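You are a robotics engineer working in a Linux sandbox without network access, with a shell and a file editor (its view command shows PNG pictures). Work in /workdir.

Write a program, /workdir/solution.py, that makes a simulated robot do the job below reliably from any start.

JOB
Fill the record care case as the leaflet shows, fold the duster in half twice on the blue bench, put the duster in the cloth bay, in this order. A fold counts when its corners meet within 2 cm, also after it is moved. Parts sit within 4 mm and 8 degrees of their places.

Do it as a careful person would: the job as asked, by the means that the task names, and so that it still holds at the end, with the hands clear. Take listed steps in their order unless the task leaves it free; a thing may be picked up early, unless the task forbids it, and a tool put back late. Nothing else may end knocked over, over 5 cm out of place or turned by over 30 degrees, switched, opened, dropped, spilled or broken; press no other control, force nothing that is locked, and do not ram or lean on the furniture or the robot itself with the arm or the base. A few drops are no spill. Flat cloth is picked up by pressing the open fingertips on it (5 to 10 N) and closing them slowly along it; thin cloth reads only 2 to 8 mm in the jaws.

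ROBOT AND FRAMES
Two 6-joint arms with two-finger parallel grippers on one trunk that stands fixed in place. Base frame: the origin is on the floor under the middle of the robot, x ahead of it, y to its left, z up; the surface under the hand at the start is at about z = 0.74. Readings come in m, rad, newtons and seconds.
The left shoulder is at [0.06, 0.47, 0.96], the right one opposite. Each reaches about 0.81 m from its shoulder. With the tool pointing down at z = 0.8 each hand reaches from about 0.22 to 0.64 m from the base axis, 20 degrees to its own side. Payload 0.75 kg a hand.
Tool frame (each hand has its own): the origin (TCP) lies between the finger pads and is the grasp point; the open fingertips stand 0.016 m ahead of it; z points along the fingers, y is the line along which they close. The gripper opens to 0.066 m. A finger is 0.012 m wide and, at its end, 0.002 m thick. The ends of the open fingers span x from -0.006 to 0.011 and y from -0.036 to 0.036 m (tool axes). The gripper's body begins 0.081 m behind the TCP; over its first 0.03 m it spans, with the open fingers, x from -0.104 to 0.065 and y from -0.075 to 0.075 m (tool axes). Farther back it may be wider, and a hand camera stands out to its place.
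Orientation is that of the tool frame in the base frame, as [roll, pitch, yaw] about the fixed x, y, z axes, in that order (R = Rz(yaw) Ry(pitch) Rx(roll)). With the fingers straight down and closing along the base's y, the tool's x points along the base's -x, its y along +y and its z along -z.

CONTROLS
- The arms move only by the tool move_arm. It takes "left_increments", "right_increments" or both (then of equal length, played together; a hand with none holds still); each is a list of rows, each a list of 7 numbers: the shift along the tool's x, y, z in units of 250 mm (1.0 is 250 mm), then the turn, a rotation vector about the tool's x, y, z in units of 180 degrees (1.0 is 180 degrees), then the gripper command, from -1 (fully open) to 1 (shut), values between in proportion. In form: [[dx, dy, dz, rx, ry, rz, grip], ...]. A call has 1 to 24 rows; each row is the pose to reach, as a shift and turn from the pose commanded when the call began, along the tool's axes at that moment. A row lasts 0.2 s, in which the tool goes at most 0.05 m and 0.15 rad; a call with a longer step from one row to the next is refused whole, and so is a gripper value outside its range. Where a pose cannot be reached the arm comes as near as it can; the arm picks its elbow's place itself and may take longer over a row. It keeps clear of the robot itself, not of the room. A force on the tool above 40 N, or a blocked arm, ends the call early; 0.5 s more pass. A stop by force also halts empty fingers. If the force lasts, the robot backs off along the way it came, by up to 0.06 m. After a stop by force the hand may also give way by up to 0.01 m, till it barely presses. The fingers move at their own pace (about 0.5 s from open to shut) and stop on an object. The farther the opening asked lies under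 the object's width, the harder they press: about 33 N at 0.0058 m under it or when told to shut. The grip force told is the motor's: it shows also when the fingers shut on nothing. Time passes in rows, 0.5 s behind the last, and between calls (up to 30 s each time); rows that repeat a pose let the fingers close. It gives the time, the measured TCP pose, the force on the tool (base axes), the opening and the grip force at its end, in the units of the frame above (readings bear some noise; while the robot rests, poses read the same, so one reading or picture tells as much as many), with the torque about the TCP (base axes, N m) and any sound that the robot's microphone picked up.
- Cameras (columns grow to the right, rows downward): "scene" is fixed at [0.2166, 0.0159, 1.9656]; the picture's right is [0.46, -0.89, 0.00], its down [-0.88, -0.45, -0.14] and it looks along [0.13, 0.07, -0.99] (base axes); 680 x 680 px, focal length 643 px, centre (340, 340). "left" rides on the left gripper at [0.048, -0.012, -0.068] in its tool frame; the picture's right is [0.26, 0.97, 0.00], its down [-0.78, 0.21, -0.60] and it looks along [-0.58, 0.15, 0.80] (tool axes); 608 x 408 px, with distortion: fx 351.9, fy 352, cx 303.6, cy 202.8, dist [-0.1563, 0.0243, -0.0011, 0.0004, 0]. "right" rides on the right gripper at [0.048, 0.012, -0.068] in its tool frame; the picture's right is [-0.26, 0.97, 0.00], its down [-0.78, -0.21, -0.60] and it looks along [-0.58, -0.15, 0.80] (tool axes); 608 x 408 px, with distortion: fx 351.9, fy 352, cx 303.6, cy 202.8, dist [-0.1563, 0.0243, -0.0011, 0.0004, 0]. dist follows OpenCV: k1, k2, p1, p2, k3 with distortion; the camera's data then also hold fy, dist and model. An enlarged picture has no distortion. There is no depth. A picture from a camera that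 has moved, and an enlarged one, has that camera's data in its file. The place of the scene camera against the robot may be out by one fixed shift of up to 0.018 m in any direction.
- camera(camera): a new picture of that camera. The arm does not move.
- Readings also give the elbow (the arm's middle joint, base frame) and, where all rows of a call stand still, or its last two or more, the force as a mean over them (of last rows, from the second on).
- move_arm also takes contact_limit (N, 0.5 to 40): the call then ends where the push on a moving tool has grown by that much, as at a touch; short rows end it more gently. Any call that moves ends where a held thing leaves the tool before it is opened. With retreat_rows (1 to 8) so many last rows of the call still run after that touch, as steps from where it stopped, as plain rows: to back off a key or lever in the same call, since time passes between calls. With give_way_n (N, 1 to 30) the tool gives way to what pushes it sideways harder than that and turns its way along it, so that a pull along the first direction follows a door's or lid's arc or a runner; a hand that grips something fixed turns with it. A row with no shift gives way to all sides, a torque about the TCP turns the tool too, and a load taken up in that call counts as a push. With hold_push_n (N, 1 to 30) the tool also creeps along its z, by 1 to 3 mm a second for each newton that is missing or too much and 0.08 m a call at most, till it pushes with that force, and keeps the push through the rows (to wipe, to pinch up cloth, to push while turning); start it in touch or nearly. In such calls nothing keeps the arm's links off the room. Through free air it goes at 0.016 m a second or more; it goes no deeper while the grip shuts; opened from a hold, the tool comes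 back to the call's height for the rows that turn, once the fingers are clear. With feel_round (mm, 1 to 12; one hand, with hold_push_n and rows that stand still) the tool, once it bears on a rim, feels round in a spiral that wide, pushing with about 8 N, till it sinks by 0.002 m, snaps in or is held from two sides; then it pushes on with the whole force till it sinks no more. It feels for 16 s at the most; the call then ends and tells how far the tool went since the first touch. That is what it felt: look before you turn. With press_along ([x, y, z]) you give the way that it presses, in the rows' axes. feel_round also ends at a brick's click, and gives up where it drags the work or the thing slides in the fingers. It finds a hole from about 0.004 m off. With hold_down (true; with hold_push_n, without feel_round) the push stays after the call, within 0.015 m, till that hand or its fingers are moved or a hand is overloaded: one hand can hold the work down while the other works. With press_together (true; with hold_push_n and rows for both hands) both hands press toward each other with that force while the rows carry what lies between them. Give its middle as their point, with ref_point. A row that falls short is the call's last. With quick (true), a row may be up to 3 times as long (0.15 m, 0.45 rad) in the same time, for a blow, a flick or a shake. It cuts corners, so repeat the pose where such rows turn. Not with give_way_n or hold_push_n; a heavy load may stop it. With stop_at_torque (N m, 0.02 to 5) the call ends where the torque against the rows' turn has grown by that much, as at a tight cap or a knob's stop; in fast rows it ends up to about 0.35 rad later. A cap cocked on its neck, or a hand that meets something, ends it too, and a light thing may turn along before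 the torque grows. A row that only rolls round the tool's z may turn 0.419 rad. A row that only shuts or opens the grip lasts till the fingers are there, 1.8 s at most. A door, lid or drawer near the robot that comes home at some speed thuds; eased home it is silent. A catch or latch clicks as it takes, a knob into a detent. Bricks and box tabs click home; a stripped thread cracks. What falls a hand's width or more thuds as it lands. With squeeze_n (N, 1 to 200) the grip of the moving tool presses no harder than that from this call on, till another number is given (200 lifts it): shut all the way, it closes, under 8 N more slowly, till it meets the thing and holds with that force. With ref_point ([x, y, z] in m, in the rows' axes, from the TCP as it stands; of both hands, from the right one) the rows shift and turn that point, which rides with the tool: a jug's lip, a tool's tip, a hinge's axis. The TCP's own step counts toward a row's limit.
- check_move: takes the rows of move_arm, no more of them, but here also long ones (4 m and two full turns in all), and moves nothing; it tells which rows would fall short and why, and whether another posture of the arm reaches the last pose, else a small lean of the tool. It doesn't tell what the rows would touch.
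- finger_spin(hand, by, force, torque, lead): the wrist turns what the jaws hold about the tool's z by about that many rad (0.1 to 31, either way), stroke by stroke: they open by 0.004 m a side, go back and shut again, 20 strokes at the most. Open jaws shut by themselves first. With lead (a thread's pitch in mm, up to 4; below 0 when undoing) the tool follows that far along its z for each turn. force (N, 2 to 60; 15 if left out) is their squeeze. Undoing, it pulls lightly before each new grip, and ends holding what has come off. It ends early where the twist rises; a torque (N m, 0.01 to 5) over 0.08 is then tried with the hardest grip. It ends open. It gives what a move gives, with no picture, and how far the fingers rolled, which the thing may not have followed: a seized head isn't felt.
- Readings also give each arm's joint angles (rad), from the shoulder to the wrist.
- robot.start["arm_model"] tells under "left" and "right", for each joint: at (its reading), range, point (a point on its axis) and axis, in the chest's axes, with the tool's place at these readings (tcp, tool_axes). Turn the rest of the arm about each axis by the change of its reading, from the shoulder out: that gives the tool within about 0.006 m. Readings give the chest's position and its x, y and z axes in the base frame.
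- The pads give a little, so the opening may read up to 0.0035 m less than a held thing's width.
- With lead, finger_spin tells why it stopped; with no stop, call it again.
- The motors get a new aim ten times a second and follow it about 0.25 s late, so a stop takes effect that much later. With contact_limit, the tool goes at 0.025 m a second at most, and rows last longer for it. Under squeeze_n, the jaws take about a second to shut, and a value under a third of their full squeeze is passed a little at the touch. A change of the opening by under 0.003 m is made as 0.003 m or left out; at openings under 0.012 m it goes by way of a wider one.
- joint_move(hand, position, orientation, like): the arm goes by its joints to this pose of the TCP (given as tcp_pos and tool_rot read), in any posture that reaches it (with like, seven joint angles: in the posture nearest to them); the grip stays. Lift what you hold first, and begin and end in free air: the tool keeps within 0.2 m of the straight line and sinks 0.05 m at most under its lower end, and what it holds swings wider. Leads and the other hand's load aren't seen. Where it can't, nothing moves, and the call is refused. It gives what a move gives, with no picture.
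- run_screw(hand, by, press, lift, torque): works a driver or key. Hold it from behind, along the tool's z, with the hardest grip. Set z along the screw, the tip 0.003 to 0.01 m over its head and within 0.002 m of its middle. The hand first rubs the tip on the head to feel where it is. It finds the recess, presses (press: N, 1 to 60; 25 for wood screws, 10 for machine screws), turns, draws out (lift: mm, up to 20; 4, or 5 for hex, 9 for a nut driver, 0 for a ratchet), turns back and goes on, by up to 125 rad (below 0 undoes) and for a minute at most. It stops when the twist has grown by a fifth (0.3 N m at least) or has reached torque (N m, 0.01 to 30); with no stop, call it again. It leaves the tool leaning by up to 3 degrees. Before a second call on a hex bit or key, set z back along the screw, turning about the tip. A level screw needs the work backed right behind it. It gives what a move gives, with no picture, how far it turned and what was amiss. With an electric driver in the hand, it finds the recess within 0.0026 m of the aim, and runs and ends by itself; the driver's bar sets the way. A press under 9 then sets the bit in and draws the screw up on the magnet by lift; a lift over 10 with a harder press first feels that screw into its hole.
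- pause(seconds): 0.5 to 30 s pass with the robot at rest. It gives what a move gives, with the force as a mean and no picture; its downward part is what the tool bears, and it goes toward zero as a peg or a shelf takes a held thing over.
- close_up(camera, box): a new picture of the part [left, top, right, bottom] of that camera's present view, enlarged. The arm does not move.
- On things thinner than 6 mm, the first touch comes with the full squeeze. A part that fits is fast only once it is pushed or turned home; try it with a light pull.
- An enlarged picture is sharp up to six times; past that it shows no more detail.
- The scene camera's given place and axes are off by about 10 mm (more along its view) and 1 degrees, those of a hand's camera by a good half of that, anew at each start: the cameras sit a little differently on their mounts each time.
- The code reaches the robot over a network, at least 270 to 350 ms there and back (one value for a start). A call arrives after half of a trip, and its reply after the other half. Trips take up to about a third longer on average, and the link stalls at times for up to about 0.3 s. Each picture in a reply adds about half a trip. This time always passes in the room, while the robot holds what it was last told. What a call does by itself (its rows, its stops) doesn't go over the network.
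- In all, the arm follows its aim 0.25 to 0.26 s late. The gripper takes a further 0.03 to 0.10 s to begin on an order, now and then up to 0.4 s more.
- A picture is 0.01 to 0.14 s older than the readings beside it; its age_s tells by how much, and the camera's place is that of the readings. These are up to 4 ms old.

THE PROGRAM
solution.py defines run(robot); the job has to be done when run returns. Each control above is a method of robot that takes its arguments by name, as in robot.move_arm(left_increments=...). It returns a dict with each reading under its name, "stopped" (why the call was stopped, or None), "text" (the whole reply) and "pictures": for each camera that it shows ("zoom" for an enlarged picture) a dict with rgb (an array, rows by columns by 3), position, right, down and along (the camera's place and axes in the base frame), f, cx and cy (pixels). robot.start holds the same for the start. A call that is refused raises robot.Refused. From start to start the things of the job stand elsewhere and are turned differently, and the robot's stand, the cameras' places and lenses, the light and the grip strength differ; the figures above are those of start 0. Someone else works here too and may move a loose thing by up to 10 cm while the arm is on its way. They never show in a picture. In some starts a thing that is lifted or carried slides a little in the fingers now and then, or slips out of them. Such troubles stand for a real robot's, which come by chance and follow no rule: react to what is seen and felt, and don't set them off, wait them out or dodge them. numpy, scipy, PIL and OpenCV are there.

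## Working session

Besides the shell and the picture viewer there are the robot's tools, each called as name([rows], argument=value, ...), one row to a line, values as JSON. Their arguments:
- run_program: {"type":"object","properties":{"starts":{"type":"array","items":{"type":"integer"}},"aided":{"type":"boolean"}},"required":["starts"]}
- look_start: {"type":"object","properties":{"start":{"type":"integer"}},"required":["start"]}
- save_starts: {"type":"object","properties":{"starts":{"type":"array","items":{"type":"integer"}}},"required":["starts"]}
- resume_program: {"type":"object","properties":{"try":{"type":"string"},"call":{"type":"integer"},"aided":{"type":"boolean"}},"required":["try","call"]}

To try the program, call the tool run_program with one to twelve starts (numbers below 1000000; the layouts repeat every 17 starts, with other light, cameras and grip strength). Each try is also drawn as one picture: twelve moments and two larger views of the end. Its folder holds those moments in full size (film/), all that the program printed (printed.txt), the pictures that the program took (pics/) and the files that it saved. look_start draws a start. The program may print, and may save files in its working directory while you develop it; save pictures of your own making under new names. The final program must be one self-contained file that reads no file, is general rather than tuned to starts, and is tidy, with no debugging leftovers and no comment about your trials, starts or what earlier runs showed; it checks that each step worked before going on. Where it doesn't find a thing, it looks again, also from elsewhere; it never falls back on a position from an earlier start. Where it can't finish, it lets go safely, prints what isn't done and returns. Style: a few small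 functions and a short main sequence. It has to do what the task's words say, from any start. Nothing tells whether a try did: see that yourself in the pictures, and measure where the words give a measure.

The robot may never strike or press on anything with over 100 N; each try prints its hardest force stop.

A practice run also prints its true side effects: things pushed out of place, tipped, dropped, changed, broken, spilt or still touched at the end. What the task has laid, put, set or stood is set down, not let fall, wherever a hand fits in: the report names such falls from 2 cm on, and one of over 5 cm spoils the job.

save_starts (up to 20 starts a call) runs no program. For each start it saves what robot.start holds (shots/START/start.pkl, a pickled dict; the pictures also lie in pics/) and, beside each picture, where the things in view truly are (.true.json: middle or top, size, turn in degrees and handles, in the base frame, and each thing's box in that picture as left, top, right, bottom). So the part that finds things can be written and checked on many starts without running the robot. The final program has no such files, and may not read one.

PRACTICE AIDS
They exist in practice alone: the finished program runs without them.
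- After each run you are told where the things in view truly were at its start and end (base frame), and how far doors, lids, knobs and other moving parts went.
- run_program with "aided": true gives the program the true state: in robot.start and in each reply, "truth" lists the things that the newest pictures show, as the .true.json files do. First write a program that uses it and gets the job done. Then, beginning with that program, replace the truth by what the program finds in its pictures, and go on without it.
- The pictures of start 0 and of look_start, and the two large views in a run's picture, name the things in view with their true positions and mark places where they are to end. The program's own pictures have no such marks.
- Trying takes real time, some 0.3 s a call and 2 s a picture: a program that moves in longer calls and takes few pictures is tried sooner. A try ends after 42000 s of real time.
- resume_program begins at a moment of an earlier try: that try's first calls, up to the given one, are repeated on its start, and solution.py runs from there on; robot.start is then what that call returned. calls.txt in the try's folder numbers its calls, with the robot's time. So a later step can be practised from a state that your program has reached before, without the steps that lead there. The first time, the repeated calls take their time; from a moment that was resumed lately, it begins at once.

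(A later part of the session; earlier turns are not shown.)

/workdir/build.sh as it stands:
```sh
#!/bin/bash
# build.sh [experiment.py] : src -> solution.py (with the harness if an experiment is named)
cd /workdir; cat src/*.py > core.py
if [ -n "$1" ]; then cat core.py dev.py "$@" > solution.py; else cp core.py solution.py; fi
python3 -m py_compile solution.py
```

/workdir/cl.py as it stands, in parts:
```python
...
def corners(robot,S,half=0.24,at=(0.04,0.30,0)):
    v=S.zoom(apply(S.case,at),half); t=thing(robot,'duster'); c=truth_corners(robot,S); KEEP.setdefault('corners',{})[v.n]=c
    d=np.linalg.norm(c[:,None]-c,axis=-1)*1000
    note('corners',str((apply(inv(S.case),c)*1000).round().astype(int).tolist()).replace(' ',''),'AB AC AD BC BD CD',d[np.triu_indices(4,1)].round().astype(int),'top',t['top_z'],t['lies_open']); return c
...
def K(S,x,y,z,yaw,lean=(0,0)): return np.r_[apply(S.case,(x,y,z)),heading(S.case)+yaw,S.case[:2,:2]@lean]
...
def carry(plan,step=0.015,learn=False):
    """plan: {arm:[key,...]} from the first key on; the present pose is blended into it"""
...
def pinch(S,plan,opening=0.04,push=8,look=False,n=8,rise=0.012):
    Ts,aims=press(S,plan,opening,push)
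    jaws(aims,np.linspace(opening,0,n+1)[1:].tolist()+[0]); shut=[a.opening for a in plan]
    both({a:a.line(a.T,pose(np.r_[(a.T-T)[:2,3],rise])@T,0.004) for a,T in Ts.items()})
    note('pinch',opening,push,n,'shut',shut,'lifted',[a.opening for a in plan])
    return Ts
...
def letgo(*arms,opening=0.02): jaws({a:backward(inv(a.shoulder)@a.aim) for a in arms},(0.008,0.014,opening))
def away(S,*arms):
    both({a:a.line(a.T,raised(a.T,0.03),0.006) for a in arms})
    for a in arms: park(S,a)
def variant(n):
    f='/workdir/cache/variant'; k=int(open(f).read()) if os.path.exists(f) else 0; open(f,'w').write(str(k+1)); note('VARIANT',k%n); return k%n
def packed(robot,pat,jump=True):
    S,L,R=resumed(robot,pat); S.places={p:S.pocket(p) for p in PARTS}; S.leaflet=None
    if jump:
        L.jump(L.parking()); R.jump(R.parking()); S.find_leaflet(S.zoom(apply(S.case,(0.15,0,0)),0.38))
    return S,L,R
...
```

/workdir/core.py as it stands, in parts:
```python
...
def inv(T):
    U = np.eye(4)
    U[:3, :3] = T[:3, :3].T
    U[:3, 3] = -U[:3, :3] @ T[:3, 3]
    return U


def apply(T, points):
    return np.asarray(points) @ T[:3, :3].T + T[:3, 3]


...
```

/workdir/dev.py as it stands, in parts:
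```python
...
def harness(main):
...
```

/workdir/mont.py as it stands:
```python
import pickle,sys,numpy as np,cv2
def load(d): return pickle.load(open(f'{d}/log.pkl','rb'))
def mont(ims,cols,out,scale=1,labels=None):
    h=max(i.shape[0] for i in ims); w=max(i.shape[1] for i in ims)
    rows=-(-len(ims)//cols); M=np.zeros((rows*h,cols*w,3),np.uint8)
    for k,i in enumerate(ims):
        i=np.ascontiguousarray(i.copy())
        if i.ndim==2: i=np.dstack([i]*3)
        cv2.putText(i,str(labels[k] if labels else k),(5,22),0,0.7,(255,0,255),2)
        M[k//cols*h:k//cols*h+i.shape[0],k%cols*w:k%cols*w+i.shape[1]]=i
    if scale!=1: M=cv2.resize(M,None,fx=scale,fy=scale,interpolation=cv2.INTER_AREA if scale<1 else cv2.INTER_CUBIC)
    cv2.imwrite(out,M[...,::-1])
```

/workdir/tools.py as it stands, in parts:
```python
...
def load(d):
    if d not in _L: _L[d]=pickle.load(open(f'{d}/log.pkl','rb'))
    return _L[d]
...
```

```bash
cd /workdir && cat src/40_plan.py src/50_pack.py; cat cs.sh sm.sh fin.py; cat e17.py e24.py e26.py
```

```text
# ---------------------------------------------------------------- planning a move

EASE = 0.003  # how far each finger opens to let go
PAD = np.array([0.0025, 0, 0.016])  # between the fingertips
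BODY = np.vstack([  # the undersides of the rail, the motor and the camera, in the tool frame
    grid(np.linspace(-0.03, 0.034, 7), np.linspace(-0.075, 0.075, 15), [-0.065]),
    grid(np.linspace(-0.105, -0.04, 7), np.linspace(-0.075, 0.075, 15), [-0.081]),
    grid([-0.105, 0.065], np.linspace(-0.075, 0.075, 15), [-0.081, -0.11]),
    grid([0.045, 0.056, 0.067], np.linspace(-0.025, 0.025, 5), [-0.066])])


@cache
def hand_points(opening):
    """Points all over the gripper, in the tool frame."""
    points = [BODY]
    for share in np.linspace(0, 1, 11) ** 1.3:
        half = np.array([0.0085 + 0.0215 * share, 0.0015 + 0.0125 * share])
        ring = np.vstack([outline(half, 0, 0.007)[0], grid((-1, 1), (-1, 1)) * half]) + (PAD[0], opening / 2 + half[1])
        points += [lift(ring * (1, side), PAD[2] - 0.061 * share) for side in (-1, 1)]
    return np.vstack(points)


def hand_room(scene, T, opening, part):
    """How far the gripper at T stays from everything but this part."""
    points = apply(T, hand_points(round(opening, 3)))
    return min(scene.clearance(points, [part]), points[:len(BODY), 2].min() - BENCH - FLOOR)


def crowding(room):
    return np.inf if room < 0.0015 else 60 * max(0.009 - room, 0) + 2 * max(0.03 - room, 0)


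def strain(arm, T):
    """How awkward it is for the arm to work at T and above it."""
    if not (arm.reaches(T) and arm.reaches(raised(T, 0.05))):
        return np.inf
    q = arm.joints(T)
    return 0.1 * q[3] ** 2 + 0.02 * q[5] ** 2 + max(0.95 - q[2], 0) + max(0.7 - q[2], 0) + max(0.6 - q[4], 0)


def effort(arm, T, part):
    """How hard it is for the shoulder to lift the part at T."""
    torque = moments(arm.joints(T) + arm.errors[:6], part.load)[1]
    return np.inf if torque > 11.2 else max(torque - 10.2, 0)


Grasp = namedtuple("Grasp", "cost arm T opening held")  # held: the part in the tool frame once the jaws are shut
Move = namedtuple("Move", "cost part grasp goal put")  # put: the step that takes it to its goal


def grasp_pose(part, place, yaw, tilt, along, low):
    """Tool pose with the fingertips no lower than low over the part's foot."""
    touch = min(0.008, (part.band[1] - low) / 2)
    height = low + touch * np.cos(tilt) + 0.0085 * abs(np.sin(tilt))
    return tool(apply(place, (along, 0, height)), yaw, tilt) @ pose((0, 0, touch) - PAD)


def grasps(scene, arms, part, direct):
    """The ways to take a part where it stands, the best first. As they shut, the jaws turn it by the skew."""
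    place, found = scene.places[part], []
    alongs = (0, -0.014, 0.014, -0.027, 0.027) if part.long else (0,)
    skews = (0,) if part.round else (0, -0.15, 0.15) if direct else (0, -0.15, 0.15, -0.3, 0.3, -0.45, 0.45)
    low = part.band[0] if direct or part.band[0] > 0.015 else part.band[0] - 0.005
    for arm, turn, along, skew in product(arms, range(part.symmetry), alongs, skews):
        yaw, known = heading(place) + 2 * np.pi * turn / part.symmetry, len(found)
        for tilt in np.arange(0, 0.5 if direct else 0.92, 0.06):
            T = grasp_pose(part, place, yaw + skew, tilt, along, low)
            cost = strain(arm, T) + tilt + 1.2 * abs(skew) + 10 * abs(along)
            for gap in (0.009, 0.0055) if cost < np.inf and len(found) < known + 6 else ():
                opening = min(part.width / np.cos(skew) + 0.035 * abs(np.tan(skew)) + 2 * gap, OPEN)
                room = hand_room(scene, T, opening, part)
                if room > 0.003:
                    held = inv(grasp_pose(part, place, yaw, tilt, along, low)) @ place
                    found.append(Grasp(cost + crowding(room) + 40 * (0.009 - gap), arm, T, opening, held))
    return sorted(found, key=lambda grasp: grasp.cost)


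def best_move(scene, part, options, goals, limit, put):
    """The best grasp and pose to set the part down at, below a limit of cost; goals are pairs of cost and pose."""
    best = Move(limit, part, None, None, put)
    options = [grasp._replace(cost=grasp.cost + effort(grasp.arm, grasp.T, part)) for grasp in options[:40]]
    for grasp, (cost, goal) in product(options, goals):
        cost += grasp.cost
        if cost < best.cost and np.linalg.norm(goal[:2, 3] - grasp.arm.shoulder[:2, 3]) < 0.76:
            T = goal @ inv(grasp.held)
            cost += strain(grasp.arm, T) + effort(grasp.arm, T, part)
            cost += crowding(hand_room(scene, T, part.width + 2 * EASE, part)) if cost < best.cost else 0
            best = Move(cost, part, grasp, goal, put) if cost < best.cost else best
    return best


def best_drag(scene, part, options):
    """The best way to slide a part that is too heavy to lift where it stands toward the arm."""
    place, best = scene.places[part], Move(-0.008, part, None, None, drag)
    body = apply(place, part.mesh[:, ::3].reshape(-1, 3))
    for grasp, angle in product(options[:24], np.arange(-1.2, 1.21, 0.15)):
        inward = np.r_[grasp.arm.shoulder[:2, 3] - place[:2, 3], 0]
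        awkward = 0.005 * grasp.cost + 0.02 * max(1 - grasp.arm.joints(grasp.T)[2], 0)
        for length in np.arange(0.01, 0.2, 0.01):
            shift = pose(apply(flat(0, 0, 0, angle), length * unit(inward)))
            room = min(hand_room(scene, shift @ grasp.T, part.width + 2 * EASE, part), scene.clearance(apply(shift, body), [part]) - 0.004)
            if room < 0.006 or not grasp.arm.reaches(shift @ grasp.T):
                break
            awkward = max(awkward, 0.012 - room)
            cost = awkward + 0.05 * length + max(np.linalg.norm(inward - shift[:3, 3]), 0.56) - np.linalg.norm(inward)
            best = Move(cost, part, grasp, shift @ place, drag) if cost < best.cost else best
    return best


def turned(place, count):
    return [place @ flat(0, 0, 0, 2 * np.pi * k / count) for k in range(count)]


def resting_places(scene, arms, part):
    """Free places in the bay and on the bench, cheapest where the arm next to the pockets can take the part well."""
    shoulder = min((arm.shoulder[:2, 3] for arm in arms), key=lambda s: np.linalg.norm(s - scene.pocket(part)[:2, 3]))
    bay = apply(scene.case, lift(grid(*[np.linspace(-0.054, 0.054, 5)] * 2) + BAY[0], FLOOR))
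    spots, in_bay = [], within(BAY, apply(inv(scene.case), scene.places[part][:3, 3])) > 0
    for spot in scene.bare if in_bay else np.vstack([bay, scene.bare]):
        room = scene.clearance(spot[None] + (0, 0, 0.005), [part]) - part.size
        far = np.linalg.norm(spot[:2] - shoulder)
        way = np.linalg.norm(spot[:2] - scene.places[part][:2, 3])
        if room > 0.012 and way > 0.04 and 0.33 < far < 0.65:
            spots.append((8 * max(0.05 - room, 0) + 6 * max(far - 0.54, 0) + way + 0.3 * (spot[2] > BENCH), spot))
    return [(cost, T) for cost, spot in sorted(spots, key=lambda spot: spot[0]) for T in turned(pose(spot), 18)]


def in_the_way(scene, arms, part):
    """The loose part that stands most in the way: of the best grasp on this one, or else in the bay."""
    alone = copy(scene)
    alone.places = {other: T for other, T in scene.places.items() if other is part or scene.seated(other)}
    options, others = grasps(alone, arms, part, False), set(scene.places) - set(alone.places)
    if not (options and others):
        raise Unfinished("the %s is out of reach" % part.name)
    needed = apply(scene.case, [(*BAY[0], RIM)]) if grasps(scene, arms, part, False) else apply(options[0].T, hand_points(OPEN))
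    return min(others, key=lambda other: other.distance(apply(inv(scene.places[other]), needed)).min())


def plan_move(scene, arms, part):
    """The next move: the part to its pocket, else to a better place, else one that is in its way to another place."""
    pockets = [(0, T) for T in turned(scene.pocket(part), part.symmetry)]
    direct = best_move(scene, part, grasps(scene, arms, part, True), pockets, np.inf, insert)
    for _ in range(3):
        if direct.cost < 1.0:
            return direct
        options = grasps(scene, arms, part, False)
        moves = [best_drag(scene, part, options)] if part.load > 2 and support(scene.case, scene.places[part][:3, 3]) == BENCH else []
        moves += [best_move(scene, part, options, resting_places(scene, arms, part), direct.cost - 0.5, set_down), direct]
        for move in moves:
            if move.grasp:
                return move
        part = in_the_way(scene, arms, part)
    raise Unfinished("there is no room for the hand at the %s" % part.name)


# ---------------------------------------------------------------- packing the case

SLIDE = 0.02  # room under a carried part, as it may slide down in the fingers


def travel(scene, arm, goal, part=None, held=None):
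    """Go to a pose, up, across and down, no higher than it takes to pass over everything."""
    points = hand_points(round(arm.grip if part is None else part.width, 3))
    if part is not None:
        points = np.vstack([points, apply(held, part.mesh[::2, ::3]).reshape(-1, 3)])
    start, pace, arm.trim = arm.T, 1 / (1 + 0.5 * arm.load), np.zeros(6)
    room = 0.012 if part is None else SLIDE
    for level in BENCH + np.arange(0.015, 0.25, 0.012):
        ends = [raised(T, max(level - apply(T, points)[:, 2].min(), 0)) for T in (start, goal)]
        path = sweep(*map(arm.joints, ends), pace)
        between = [arm.place(q) for q in np.linspace(arm.joints(ends[0]), path[-1], int(3 * len(path) * pace) + 2)]
        if all(scene.clearance(cloud, [part]) > room and cloud[:, 2].min() > BENCH + room for cloud in (apply(T, points) for T in between)):
            break
    arm.follow(arm.line(start, ends[0], 0.015 * pace) + path + arm.line(ends[1], goal, 0.015 * pace))


def park(scene, arm):
    travel(scene, arm, arm.parking())


def survey(scene, arms):
    """Look where everything stands; what the fixed camera does not show is looked for with the hands' cameras."""
    view = scene.zoom(apply(scene.case, (0.15, 0, 0)), 0.38)
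    scene.find_case(view)
    scene.find_leaflet(view)
    scene.find_bare(view)
    missing = scene.find_parts(view, PARTS)
    if missing:
        raise Unfinished("the %s was not found" % missing[0].name)


def see_part(scene, arm, part, guess):
    """The part on its surface as the hand camera sees it now."""
    T, match = fit_part(arm.look(), part, guess, 0.004, rise=0.001)
    if match < LIKELY or np.linalg.norm(T[:3, 3] - guess[:3, 3]) > 0.008:
        raise Retry("the %s is not where it was" % part.name)
    return T


def see_held(view, arm, part, held):
    """The part in the tool frame, also where it has slid or turned in the fingers."""
    view, points = without(view, {}), apply(held, part.mesh).reshape(-1, 3)
    hide(view, apply(arm.T, points[np.abs(points[:, 1]) < part.width / 2 + 0.002]), 0)
    steady = fit_part(view, part, arm.T @ held, 0.002, tilt=0.015, rise=0.001)
    slips = [pose((0, 0, z), (0, tip, 0)) for z, tip in product((-0.005, 0, 0.005, 0.01, 0.016), (0, -0.2, 0.2))]
    slid = max((fit_part(view, part, arm.T @ slip @ held, 0.003, tilt=0.12, rise=0.003) for slip in slips), key=lambda fit: fit[1])
    return inv(arm.T) @ (slid if slid[1] > steady[1] + 0.15 else steady)[0]


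def see_case(scene, view, guess, places):
    """The case as the hand camera sees it now, if enough of it shows beside these parts."""
    view = without(view, places)
    if len(edge_pixels(view, case_edges, guess)[0]) < 60:
        return guess
    case, share, _ = fit_case(view, guess, (0.003, 0.003, 0.002, 0.006, 0.006, 0.01), (12, 8, 5, 3, 2, 2))
    if share < 0.5:
        raise Retry("the case is not where it was")
    return case


def take(scene, part, grasp):
    """Shut the jaws on a part, looking at it again on the way."""
    arm, place = grasp.arm, scene.places[part]
    relative, arm.grip = inv(place) @ grasp.T, grasp.opening
    rise = apply(place, part.mesh)[..., 2].max() + 0.012 - apply(grasp.T, hand_points(OPEN))[:, 2].min()
    backs = [pose(rise * (np.array([0, 0, 1]) - share * np.r_[grasp.T[:2, 2], 0])) for share in (1, 0.5, 0)]
    back = max(backs, key=lambda back: min(hand_room(scene, blend(np.eye(4), back, k) @ grasp.T, grasp.opening, part) for k in (0.3, 0.6, 1)).clip(max=0.007))
    travel(scene, arm, back @ grasp.T)
    seen = see_part(scene, arm, part, place)
    T = raised(seen, place[2, 3] - seen[2, 3]) @ relative
    arm.settle(back @ T, blend(np.eye(4), back, 0.7) @ T, 0.002)
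    arm.settle(blend(np.eye(4), back, 0.7) @ T, T, 0.0018)
    arm.stay([part.width + 0.004, 0, 0, 0])
    if abs(arm.opening - part.width) > 0.005:
        raise Retry("the jaws missed the %s" % part.name)
    arm.load = part.load
    return inv(arm.T) @ T @ grasp.held


def let_go(scene, arm, part):
    arm.load = 0.0
    arm.follow([arm.q])
    arm.stay([part.width + 2 * EASE] * 3)
    arm.move(raised(arm.T, 0.035), step=0.008)


def set_down(scene, arm, part, held, goal):
    """Stand the held part on the bench or in the bay."""
    travel(scene, arm, raised(goal, SLIDE) @ inv(held), part, held)
    T = goal @ inv(see_held(arm.look(), arm, part, held))
    arm.lower(raised(T, 0.012), raised(T, -0.001))
    scene.places[part] = goal
    let_go(scene, arm, part)


def drag(scene, arm, part, held, goal):
    """Slide the held part over the bench."""
    arm.load = part.load / 2
    try:
        arm.move(pose(np.r_[(goal - arm.T @ held)[:2, 3], 0]) @ arm.T, step=0.004)
    finally:
        scene.places[part] = arm.T @ held
    let_go(scene, arm, part)


def nearest_turn(part, goal, T):
    """The goal, turned about its axis as much like T as the part's shape allows."""
    turn, step = heading(inv(goal) @ T), 2 * np.pi / part.symmetry
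    return goal @ flat(0, 0, 0, turn if part.round else step * np.round(turn / step))


def shifted(T, ahead, aside, up):
    """The tool pose T shifted on the level, across and along its closing line, and up."""
    left = unit(T[:3, 1] * (1, 1, 0))
    return pose(ahead * np.cross(left, (0, 0, 1)) + aside * left + (0, 0, up)) @ T


def sink(arm, T, bottom):
    """Lower a part into its pocket, from where T has it on the floor; tells whether it went in.

    One that catches with its edge tips in; it is then pushed on toward its lower end.
    """
    if arm.lower(raised(T, DEPTH + 0.01), raised(T, DEPTH - 0.0055))[2] > 0.003:
        return False
    return any(arm.lower(shifted(T, ahead, 0, DEPTH - 0.0055 + abs(ahead)), shifted(T, ahead / 2, 0, bottom))[2] < 0.0035
               for ahead in (0, 0.0025, -0.0025))


def insert(scene, arm, part, held, goal):
    """Bring the held part over its pocket by what the hand camera sees, and feel round till it goes in."""
    case, local = scene.case, inv(scene.case) @ goal
    others = {other: inv(case) @ T for other, T in scene.places.items() if other is not part}
    travel(scene, arm, raised(goal, DEPTH + SLIDE) @ inv(held), part, held)
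    for ahead, aside in np.array([(3, 0), (11, 0), (-6, 0), (3, 9), (3, -9), (3, 0), (19, 0), (-14, 0)]) / 10000:
        view = arm.look()
        held = see_held(view, arm, part, held)
        case = see_case(scene, view, case, {**{other: case @ T for other, T in others.items()}, part: arm.T @ held})
        T = shifted(nearest_turn(part, case @ local, arm.T @ held) @ inv(held), ahead, aside, 0)
        arm.settle(raised(T, DEPTH + 0.015), raised(T, DEPTH + 0.004), 0.0006)
        tips = apply(inv(case) @ T, hand_points(round(part.width, 3)))[:, 2].min()
        if sink(arm, T, max(FOAM + 0.0005 - tips, -0.001)):
            scene.places[part] = goal
            return let_go(scene, arm, part)
        arm.move(raised(T, DEPTH + 0.012), step=0.004)
    raise Retry("the %s does not go in" % part.name)


def withdraw(scene, arm, part, held):
    """After a step has failed: stand a part that is still held where it was, and park the hand."""
    if held is not None and abs(arm.opening - part.width) < 0.005:
        T = scene.places[part] @ inv(held)
        if np.linalg.norm((arm.T - T)[:2, 3]) > 0.008:
            travel(scene, arm, raised(T, SLIDE), part, held)
        arm.move(T, step=0.003)
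    let_go(scene, arm, part)
    park(scene, arm)
    arm.jump(arm.parking())


def pack(scene, arms):
    """Put the parts in their pockets, in the order of the leaflet."""
    for _ in range(40):
        survey(scene, arms)
        waiting = [part for part in PARTS if not scene.seated(part)]
        if not waiting:
            return
        move, held = plan_move(scene, arms, waiting[0]), None
        try:
            held = take(scene, move.part, move.grasp)
            move.put(scene, move.grasp.arm, move.part, held, move.goal)
            park(scene, move.grasp.arm)
        except Retry:
            withdraw(scene, move.grasp.arm, move.part, held)
    raise Unfinished("the %s is not in its pocket" % waiting[0].name)
#!/bin/bash
# cs.sh [run] : notes + montage of the newest run
d=$(ls -d runs/${1:-}* | tail -1); echo $d; cut -c1-220 $d/notes.txt
python3 - $d "${2:-0}" "${3:-5}" "${4:-0.8}" <<'P'
import sys,cv2,glob,os
from mont import mont
fs=sorted(glob.glob(sys.argv[1]+'/pics/*.png'),key=lambda f:int(os.path.basename(f).split('_')[0])); fs=[f for f in fs if not os.path.basename(f).startswith('000')][int(sys.argv[2]):]
ims=[]
for f in fs:
    im=cv2.imread(f)[...,::-1]; h,w=im.shape[:2]
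    if w>h and not os.environ.get("WIDE"): im=im[:,(w-h)//2:(w+h)//2]
    ims.append(cv2.resize(im,(400*im.shape[1]//im.shape[0],400),interpolation=cv2.INTER_AREA))
mont(ims,int(sys.argv[3]),'v/a.png',labels=[os.path.basename(f)[:3] for f in fs],scale=float(sys.argv[4]))
P
#!/bin/bash
# sm.sh RUN : short summary of every start of a run
for d in /workdir/runs/$1*; do echo "== $(basename $d)"; grep -E "PLAN|SINK False|RETRY|REPLY|Error|\.Unfinished|\.Retry|END|cpu" $d/notes.txt | grep -v "REPLY.*None \['stops" | sed -E 's/ q \[.*//; s/ at \[.*//; s/ cost / /; s/PLAN //; s/ tilt / t/; s/right/R/; s/left/L/; s/^\[([0-9]+) [0-9]+\]/\1/; s/Retry\(//; s/ insert / /; s/.*SINK False/x SINK/' | cut -c1-110 | awk '{k=$2 $3 $4; if (k !~ /RETRY/) k=$2 $3; c[k]++; if (c[k]<=4 || $2=="SINK") printf "%s; ", ($2=="SINK"?"x":$0)}' ; echo; done
# fin.py RUN : final truth of aided runs, relative to the case
from tools import *
import sys
for d in rd(sys.argv[1]):
    D=load(d); tr={}
    for l in D['log']:
        for t in l['r'].get('truth') or []: tr[t['name']]=t
    if not tr: continue
    c=tr['cloth bay']; C=flat(*c['top'][:2],BENCH,np.radians(c['yaw']+90))@pose((0,-0.084,0)); bad=[]
    for p in PARTS:
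        e=(apply(inv(C),tr[p.name]['centre'])-np.r_[POCKETS[p.name][0],FLOOR+p.height/2])*1000
        if np.linalg.norm(e[:2])>3.2 or abs(e[2])>1.6 or tr[p.name]['tilt']>3: bad.append((p.name,e.round().tolist(),tr[p.name]['tilt']))
    print(d.split('_')[-1],'case',C[:2,3].round(3),c['yaw'],bad or 'packed')
def main(robot):
    S,L,R=packed(robot,'034_start25'); L.jump(L.parking()); R.jump(R.parking())
    A,B,C,D=c=corners(robot,S); u,v=frame(c); p=(B+C)/2+0.04*v
    slide(S,L,np.r_[p[:2],BENCH,ang(-v),0],K(S,0.025,0.185+0.035+0.04,0,-np.pi/2)); park(S,L)
    A,B,C,D=c=corners(robot,S); u,v=frame(c)
    kr=np.r_[((B+C)/2+0.012*v)[:2],BENCH,ang(v),0]; kl=np.r_[((A+D)/2-0.012*v)[:2],BENCH,ang(v),0]
    pinch(S,{R:kr,L:kl},0.03,6); corners(robot,S)
    kr[:3],kl[:3]=tip(R),tip(L); w=np.linalg.norm(kr[:2]-kl[:2]); note('w',w)
    def line(x,y,z,phi): return [K(S,x+s*w/2*np.cos(phi),y+s*w/2*np.sin(phi),z,phi) for s in (-1,1)]
    def go(ks): carry({R:[k[0] for k in ks],L:[k[1] for k in ks]}); corners(robot,S); return [ks[-1]]
    ks=go([(kr,kl),(at(kr,0.16),at(kl,0.16))]); x=0.03
    ks=go(ks+[line(x,0.36+0.05*(1-phi/np.pi*2),0.16,phi) for phi in np.linspace(np.pi/2,0,7)])
    ks=go(ks+[line(x,0.40,0.135,0),line(x,0.32,0.075,0)])
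    ks=go(ks+[line(x,0.245,0.016,0),line(x,0.218,0.004,0)])
    letgo(L,R,opening=0.02); away(S,L,R); corners(robot,S)
run=harness(main)
def main(robot):
    S,L,R=packed(robot,'034_start25')
    fold2(robot,S,L,R); corners(robot,S,0.12,(0,0.29,0))
run=harness(main)
def main(robot):
    S,L,R=packed(robot,'034_start25')
    c=corners(robot,S,0.12,(0,0.29,0)); Kc=c.mean(0)
    for d,yaw,lean in [((-0.02,0.06),-1.4,0.5),((0.07,0.02),-2.9,0.0)]:
        T=touching(np.r_[Kc[:2]+d,BENCH+0.04],yaw,lean*way(yaw)); travel(S,L,T); L.look()
    k=np.r_[Kc[:2]-0.02,BENCH,-np.pi/4*3+np.pi,0,0]
    press(S,{L:k},0.02,4); corners(robot,S,0.12,(0,0.29,0)); away(S,L); corners(robot,S,0.12,(0,0.29,0))
run=harness(main)
```

View /workdir/start0/pics/000_scene.png

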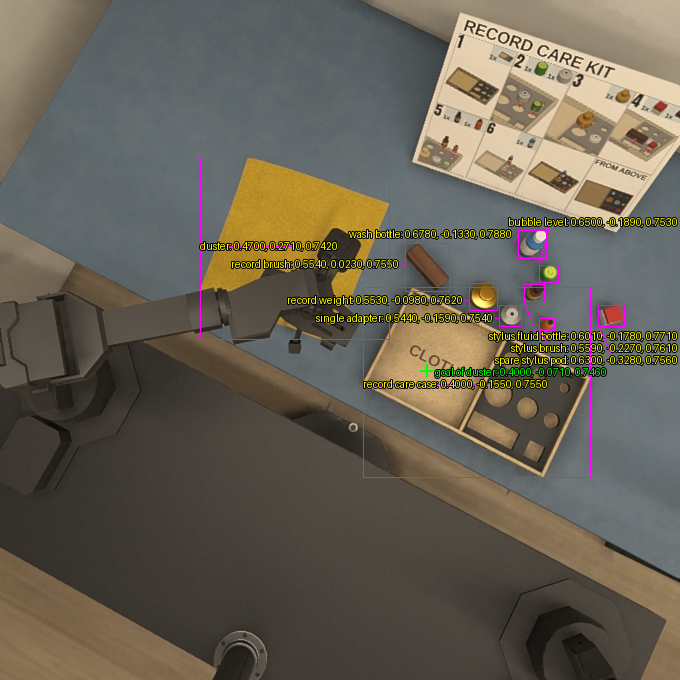

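```bash
cd /workdir && ./cs.sh 049 0 4 0.8; python3 -c "
import json
t=json.load(open('shots/0/pics/000_scene.true.json')) if __import__('os').path.exists('shots/0/pics/000_scene.true.json') else None
print([x for x in (t if isinstance(t,list) else t.get('things',t)) if 'duster' in str(x) or 'bay' in str(x)])"
```

```text
runs/049_start25
[4 611] corners [[184,360,2],[-115,365,1],[-116,364,1],[183,357,1]] AB AC AD BC BD CD [299 300   3   1 298 299] top 0.75 0.51
[4 611] apart 0.030713043721352286 room 0.0033474209043420633
[23 657] pinch 0.066 8 12 shut [0.0025, 0.003] lifted [0.0025, 0.0027]
[24 657] corners [[140,373,2],[-78,366,1],[-89,360,1],[145,369,1]] AB AC AD BC BD CD [218 229   6  13 223 234] top 0.783 0.41
[24 657] w 0.11051263222135733
[25 660] ('r', [-1, 0, 2], 0.0025, [50, 51, 41, 18, 63, -41]) ('l', [-1, 0, 3], 0.0027, [-31, 21, 89, -13, 65, -116])
[26 660] corners [[34,376,52],[24,366,45],[30,353,26],[34,370,45]] AB AC AD BC BD CD [16 35  9 24 11 26] top 0.93 0.06
[27 666] ('r', [-2, 0, 4], 0.0025, [48, 63, 40, 22, 51, -49]) ('l', [0, -1, 2], 0.0027, [-28, 35, 89, -15, 52, -111])
[28 666] corners [[158,360,1],[108,364,1],[116,348,1],[161,349,1]] AB AC AD BC BD CD [50 44 11 18 55 45] top 0.825 0.18
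[29 669] ('r', [2, 0, 7], 0.0025, [53, 63, 46, 19, 54, -44]) ('l', [5, -1, 8], 0.003, [-33, 31, 107, -18, 36, -111])
[30 669] corners [[103,380,9],[101,366,1],[101,354,2],[111,371,7]] AB AC AD BC BD CD [16 27 12 12 13 20] top 0.779 0.22
[31 672] ('r', [2, 0, 7], 0.0025, [59, 54, 65, 19, 43, -42]) ('l', [4, -3, 6], 0.003, [-39, 25, 119, -21, 29, -113])
[32 672] corners [[37,380,17],[43,366,1],[43,355,2],[46,371,15]] AB AC AD BC BD CD [22 30 13 11 15 21] top 0.777 0.23
[41 701] corners [[39,378,18],[43,366,1],[43,355,2],[47,371,16]] AB AC AD BC BD CD [21 28 11 11 16 22] top 0.76 0.26
[41 701] cpu 0.9247288
[{'name': 'duster', 'centre': [0.47, 0.271, 0.742], 'corners': [[0.301, 0.39, 0.741], [0.341, 0.115, 0.741], [0.637, 0.146, 0.741], [0.594, 0.438, 0.741]], 'top_z': 0.759, 'own_corners': [[0.301, 0.39, 0.741], [0.341, 0.115, 0.741], [0.637, 0.146, 0.741], [0.594, 0.438, 0.741]], 'lies_open': 0.98, 'box': [200, 157, 389, 339]}, {'name': 'cloth bay', 'top': [0.4, -0.071, 0.746], 'size': [0.188, 0.191], 'yaw': -90.0}]
```

View /workdir/v/a.png

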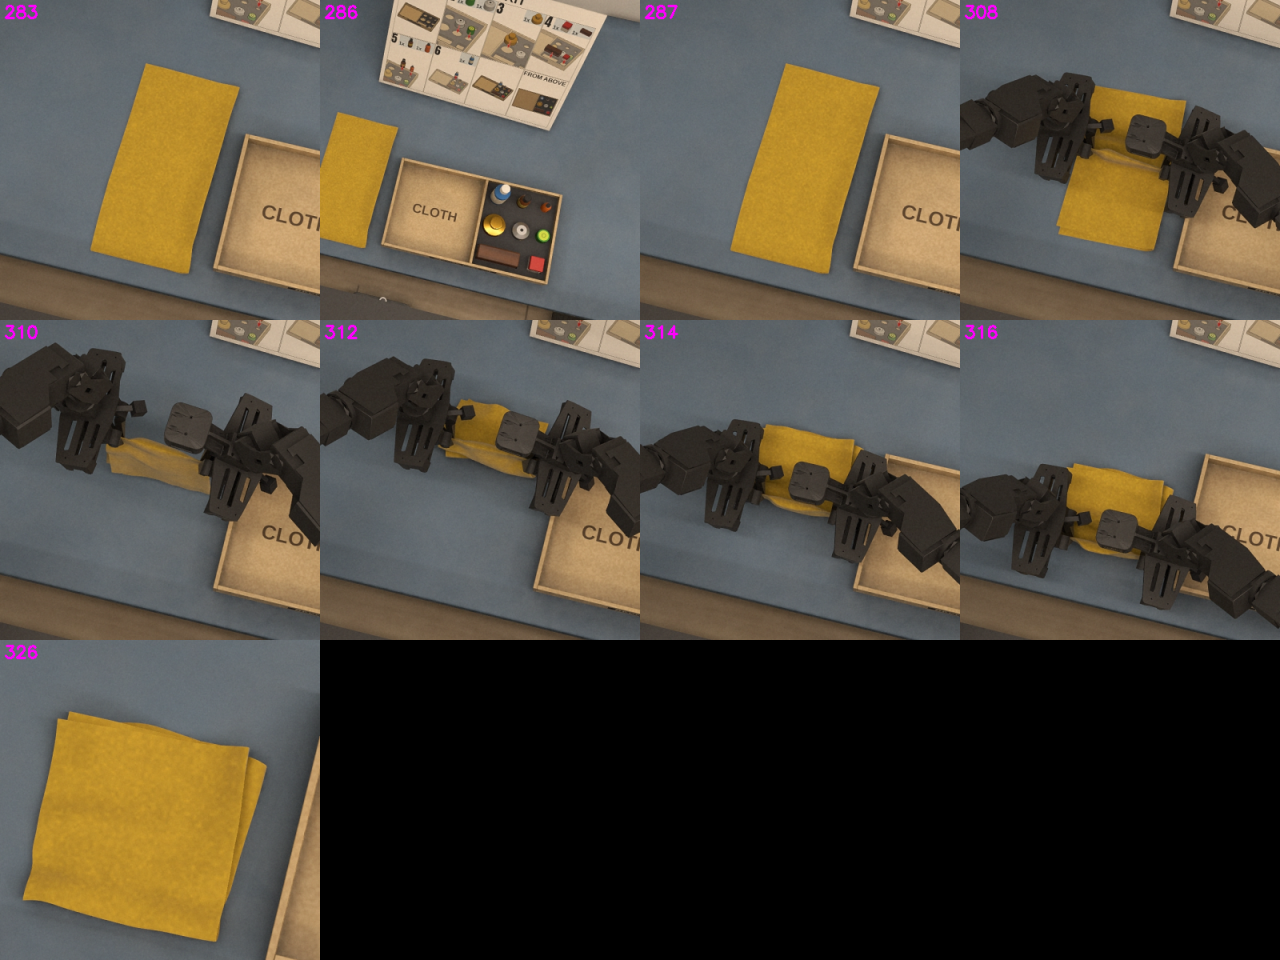

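```bash
cd /workdir && ls runs/050_start25/pics runs/049_start25/pics | head -40; python3 - <<'P'
import cv2,glob,numpy as np
from mont import mont
fs=sorted(glob.glob('runs/050_start25/pics/*left*.png'))
ims=[cv2.imread(f)[...,::-1] for f in fs[-2:]]
ims.append(cv2.imread('start0/pics/000_left.png')[...,::-1])
print(fs)
mont(ims,2,'v/a.png',labels=['a','b','c'],scale=1.0)
P
```

```text
runs/049_start25/pics:
283_zoom.json
283_zoom.png
286_zoom.json
286_zoom.png
287_zoom.json
287_zoom.png
308_zoom.json
308_zoom.png
310_zoom.json
310_zoom.png
312_zoom.json
312_zoom.png
314_zoom.json
314_zoom.png
316_zoom.json
316_zoom.png
326_zoom.json
326_zoom.png

runs/050_start25/pics:
327_zoom.json
327_zoom.png
330_zoom.json
330_zoom.png
331_zoom.json
331_zoom.png
334_left.json
334_left.png
337_left.json
337_left.png
341_zoom.json
341_zoom.png
345_zoom.json
345_zoom.png
['runs/050_start25/pics/334_left.png', 'runs/050_start25/pics/337_left.png']
```

View /workdir/v/a.png

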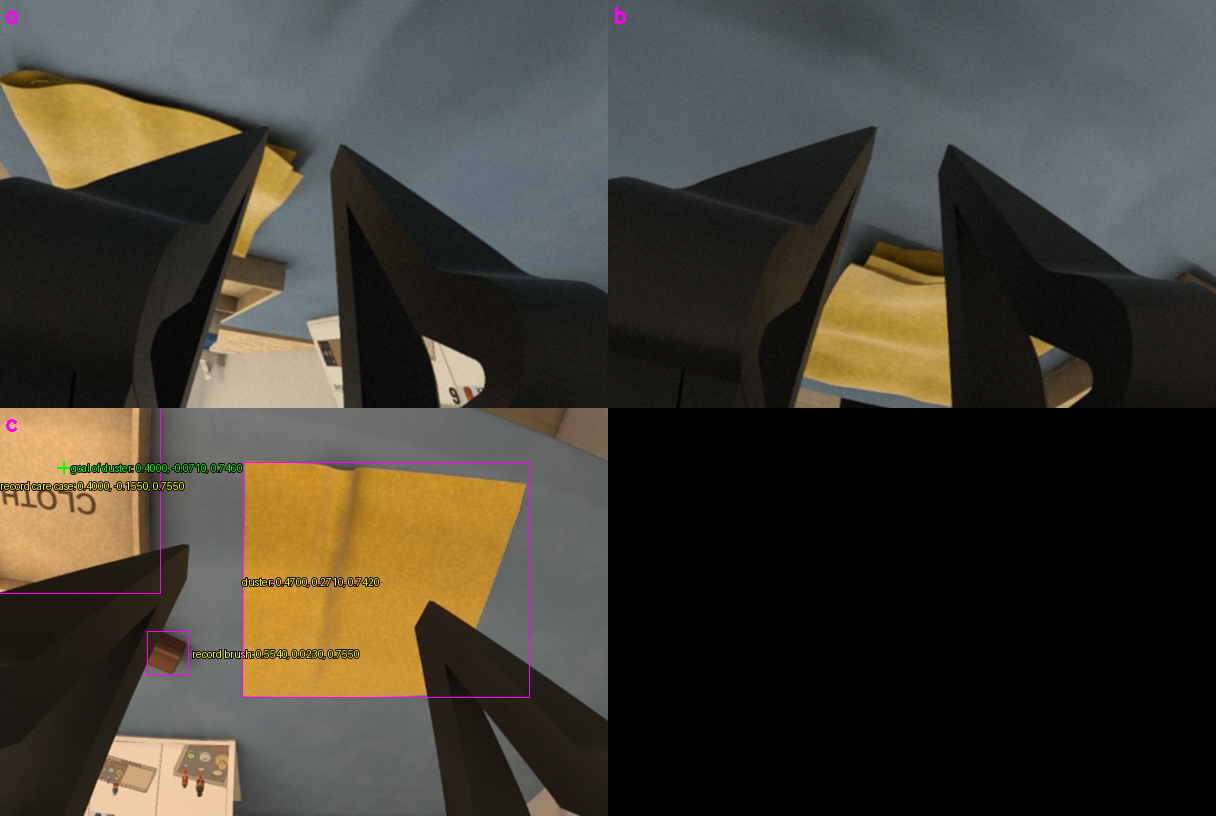

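```bash
cd /workdir && tail -3 runs/050_start25/calls.txt | cut -c1-150; tail -4 runs/050_start25/notes.txt | cut -c1-200
cat > e27.py <<'E'
def main(robot):
    S,L,R=packed(robot,'034_start25'); V=variant(2)
    c=corners(robot,S,0.2,(0,0.2,0)); x0,y0=apply(inv(S.case),c.mean(0))[:2]-0.145
    def go(*ks):
        carry({R:list(ks)}); corners(robot,S,0.2,(0,0.2,0)); return ks[-1]
    if V==0:
        k=K(S,x0+0.024,y0+0.024,0,np.pi/4)
        pinch(S,{R:k},0.04,8); corners(robot,S,0.2,(0,0.2,0))
        k=go(k,K(S,x0+0.06,y0+0.06,0.12,np.pi/4),K(S,0.04,0.27,0.22,np.pi/4))
        k=go(k,K(S,0.12,0.22,0.22,np.pi/4),K(S,0.09,0.19,0.16,np.pi/4))
        k=go(k,K(S,0.02,0.11,0.08,np.pi/4))
        k=go(k,K(S,-0.03,0.055,0.03,np.pi/4),K(S,-0.058,0.028,0.012,np.pi/4))
    else:
        k=K(S,x0+0.075,y0+0.016,0.002,np.pi/2)
        pinch(S,{R:k},0.05,8); corners(robot,S,0.2,(0,0.2,0))
        k=go(k,K(S,x0+0.075,y0+0.02,0.07,np.pi/2))
        k=go(k,K(S,0,0.16,0.07,np.pi/2))
        k=go(k,K(S,0,0.08,0.04,np.pi/2))
        k=go(k,K(S,0,0.035,0.014,np.pi/2,(0,-0.3)))
    letgo(R); away(S,R); corners(robot,S,0.14,(0,0.084,0))
run=harness(main)
E
echo 0 > cache/variant; ./build.sh cl.py e27.py
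```

```text
290 738.6 s move_arm
291 739.9 s move_arm
292 740.2 s close_up
[4 704] corners [[39,378,18],[43,366,1],[43,355,2],[47,371,16]] AB AC AD BC BD CD [21 28 11 11 16 22] top 0.76 0.26
[13 730] corners [[40,374,11],[40,369,1],[40,364,1],[46,369,3]] AB AC AD BC BD CD [11 14 11  5  6  8] top 0.76 0.26
[17 740] corners [[41,379,9],[41,369,1],[41,364,2],[47,372,7]] AB AC AD BC BD CD [13 17  9  5  9 11] top 0.76 0.27
[17 740] cpu 0.5823506650000001
```

resume_program(try="050_start25", call=292, aided=true)

```text
start 25: the program ran to its end; ended at 808 s after 33 calls; force stops 0; side effects: none; picture: runs/051_start25/film.png
truly, at the start (base frame, m): wash bottle middle [0.616, -0.142, 0.788], turned -70.0 degrees; stylus fluid bottle middle [0.6, -0.244, 0.771], turned -57.0 degrees; stylus brush middle [0.507, -0.371, 0.761], turned -93.0 degrees; record weight middle [0.55, -0.088, 0.762], turned -85.0 degrees; single adapter middle [0.551, -0.167, 0.754], turned -82.0 degrees; bubble level middle [0.548, -0.248, 0.753], turned -85.0 degrees; record brush middle [0.567, 0.009, 0.755], turned -91.0 degrees; spare stylus pod middle [0.62, -0.322, 0.756], turned -108.0 degrees; duster middle [0.47, 0.271, 0.742], its own corners [[0.301, 0.39, 0.741], [0.341, 0.115, 0.741], [0.637, 0.146, 0.741], [0.594, 0.438, 0.741]], 98% lying open; blue bench top [0.625, 0.1, 0.74], turned -90.0 degrees; cloth bay top [0.4, -0.071, 0.746], turned -90.0 degrees; record care case middle [0.4, -0.155, 0.755], turned -90.0 degrees
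truly, at the end (base frame, m): wash bottle middle [0.465, -0.201, 0.794], turned -99.0 degrees; stylus fluid bottle middle [0.466, -0.257, 0.777], turned -57.0 degrees; stylus brush middle [0.466, -0.309, 0.767], turned 58.0 degrees; record weight middle [0.4, -0.204, 0.768], turned -39.0 degrees; single adapter middle [0.401, -0.264, 0.76], turned -35.0 degrees; bubble level middle [0.401, -0.313, 0.759], turned 6.0 degrees; record brush middle [0.334, -0.224, 0.761], turned 90.0 degrees; spare stylus pod middle [0.335, -0.308, 0.762], turned 90.0 degrees; duster middle [0.399, -0.082, 0.752], its own corners [[0.459, -0.012, 0.747], [0.434, 0.01, 0.755], [0.49, -0.039, 0.747], [0.483, -0.028, 0.751]], 28% lying open; blue bench top [0.625, 0.1, 0.74], turned -90.0 degrees; cloth bay top [0.4, -0.071, 0.746], turned -90.0 degrees
```

resume_program(try="050_start25", call=292, aided=true)

```text
start 25: the program ran to its end; ended at 799 s after 33 calls; force stops 0; side effects: none; picture: runs/052_start25/film.png
truly, at the start (base frame, m): wash bottle middle [0.616, -0.142, 0.788], turned -70.0 degrees; stylus fluid bottle middle [0.6, -0.244, 0.771], turned -57.0 degrees; stylus brush middle [0.507, -0.371, 0.761], turned -93.0 degrees; record weight middle [0.55, -0.088, 0.762], turned -85.0 degrees; single adapter middle [0.551, -0.167, 0.754], turned -82.0 degrees; bubble level middle [0.548, -0.248, 0.753], turned -85.0 degrees; record brush middle [0.567, 0.009, 0.755], turned -91.0 degrees; spare stylus pod middle [0.62, -0.322, 0.756], turned -108.0 degrees; duster middle [0.47, 0.271, 0.742], its own corners [[0.301, 0.39, 0.741], [0.341, 0.115, 0.741], [0.637, 0.146, 0.741], [0.594, 0.438, 0.741]], 98% lying open; blue bench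 top [0.625, 0.1, 0.74], turned -90.0 degrees; cloth bay top [0.4, -0.071, 0.746], turned -90.0 degrees; record care case middle [0.4, -0.155, 0.755], turned -90.0 degrees
truly, at the end (base frame, m): wash bottle middle [0.465, -0.201, 0.794], turned -99.0 degrees; stylus fluid bottle middle [0.466, -0.257, 0.777], turned -57.0 degrees; stylus brush middle [0.466, -0.309, 0.767], turned 58.0 degrees; record weight middle [0.4, -0.204, 0.768], turned -39.0 degrees; single adapter middle [0.401, -0.264, 0.76], turned -35.0 degrees; bubble level middle [0.401, -0.313, 0.759], turned 6.0 degrees; record brush middle [0.334, -0.224, 0.761], turned 90.0 degrees; spare stylus pod middle [0.335, -0.308, 0.762], turned 90.0 degrees; duster middle [0.399, -0.038, 0.759], its own corners [[0.454, 0.014, 0.771], [0.393, 0.067, 0.741], [0.413, 0.063, 0.751], [0.449, 0.015, 0.769]], 26% lying open; blue bench top [0.625, 0.1, 0.74], turned -90.0 degrees; cloth bay top [0.4, -0.071, 0.746], turned -90.0 degrees
```

```bash
cd /workdir && ./cs.sh 051 2 4 0.8; cp v/a.png v/b.png; ./cs.sh 052 2 4 0.8; python3 -c "
import cv2,numpy as np
cv2.imwrite('v/a.png',np.vstack([cv2.imread('v/b.png'),cv2.imread('v/a.png')]))"
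```

```text
runs/051_start25
[3 742] VARIANT 0
[4 742] corners [[41,379,9],[41,369,1],[41,364,2],[47,372,7]] AB AC AD BC BD CD [13 17  9  5  9 11] top 0.76 0.27
[17 775] pinch 0.04 8 8 shut [0.0053] lifted [0.004]
[18 775] corners [[33,376,17],[39,368,1],[45,362,2],[41,371,10]] AB AC AD BC BD CD [19 24 12  9 10 13] top 0.772 0.24
[19 781] ('r', [1, 0, 5], 0.004, [56, 47, 41, 2, 53, 9])
[20 781] corners [[44,294,88],[7,285,53],[48,270,63],[49,287,70]] AB AC AD BC BD CD [52 35 20 45 45 18] top 0.981 0.13
[21 785] ('r', [0, -1, 4], 0.004, [49, 51, 41, 2, 63, 4])
[22 785] corners [[92,212,22],[55,198,1],[95,191,1],[100,207,4]] AB AC AD BC BD CD [45 30 20 41 46 17] top 0.918 0.14
[23 789] ('r', [1, 0, 0], 0.004, [49, 50, 53, 2, 77, 4])
[24 789] corners [[98,214,1],[73,207,1],[89,193,1],[128,215,4]] AB AC AD BC BD CD [26 23 30 21 56 45] top 0.833 0.22
[25 793] ('r', [0, 2, 2], 0.004, [49, 36, 96, 2, 49, 5])
[26 793] corners [[59,143,7],[33,165,14],[89,116,7],[83,126,11]] AB AC AD BC BD CD [35 40 30 75 63 12] top 0.777 0.26
[33 808] corners [[59,143,7],[34,165,15],[90,116,7],[83,127,11]] AB AC AD BC BD CD [34 41 29 75 62 14] top 0.771 0.28
[33 808] cpu 1.012885961
runs/052_start25
[3 742] VARIANT 1
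[4 742] corners [[41,379,9],[41,369,1],[41,364,2],[47,372,7]] AB AC AD BC BD CD [13 17  9  5  9 11] top 0.76 0.27
[13 764] REPLY move_arm stopped in row 1 (right hand): the held thing left the tool; the commanded pose is now the measured one ['stopped in row 1 (right hand): the held thing left the tool; the commanded pose is now the
[17 769] pinch 0.05 8 8 shut [0.011] lifted [0.0097]
[18 769] corners [[46,370,17],[44,366,1],[49,358,2],[49,366,8]] AB AC AD BC BD CD [17 19 10  9  9 10] top 0.765 0.23
[19 772] ('r', [-1, -2, -3], 0.0085, [60, 59, 40, 2, 66, -29])
[20 772] corners [[44,345,7],[41,344,1],[45,334,2],[43,341,2]] AB AC AD BC BD CD [ 7 12  6 11  4  7] top 0.819 0.19
[21 775] ('r', [-1, -2, -6], 0.0083, [53, 58, 41, 2, 81, -36])
[22 775] corners [[44,282,3],[19,315,1],[32,306,2],[43,279,2]] AB AC AD BC BD CD [41 27  3 16 43 29] top 0.819 0.21
[23 778] ('r', [-1, -1, -3], 0.0085, [48, 46, 71, 2, 65, -41])
[24 778] corners [[57,205,24],[18,254,1],[29,239,1],[52,205,24]] AB AC AD BC BD CD [67 50  5 19 64 47] top 0.799 0.23
[25 781] ('r', [-2, 0, 2], 0.0083, [50, 51, 66, -9, 77, -36])
[26 781] corners [[55,168,30],[-7,223,1],[14,218,13],[49,168,29]] AB AC AD BC BD CD [88 67  6 25 83 63] top 0.779 0.25
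[33 798] corners [[54,169,31],[-7,222,1],[13,218,11],[49,170,29]] AB AC AD BC BD CD [86 67  5 23 81 63] top 0.778 0.26
[33 798] cpu 0.8015199179999999
```

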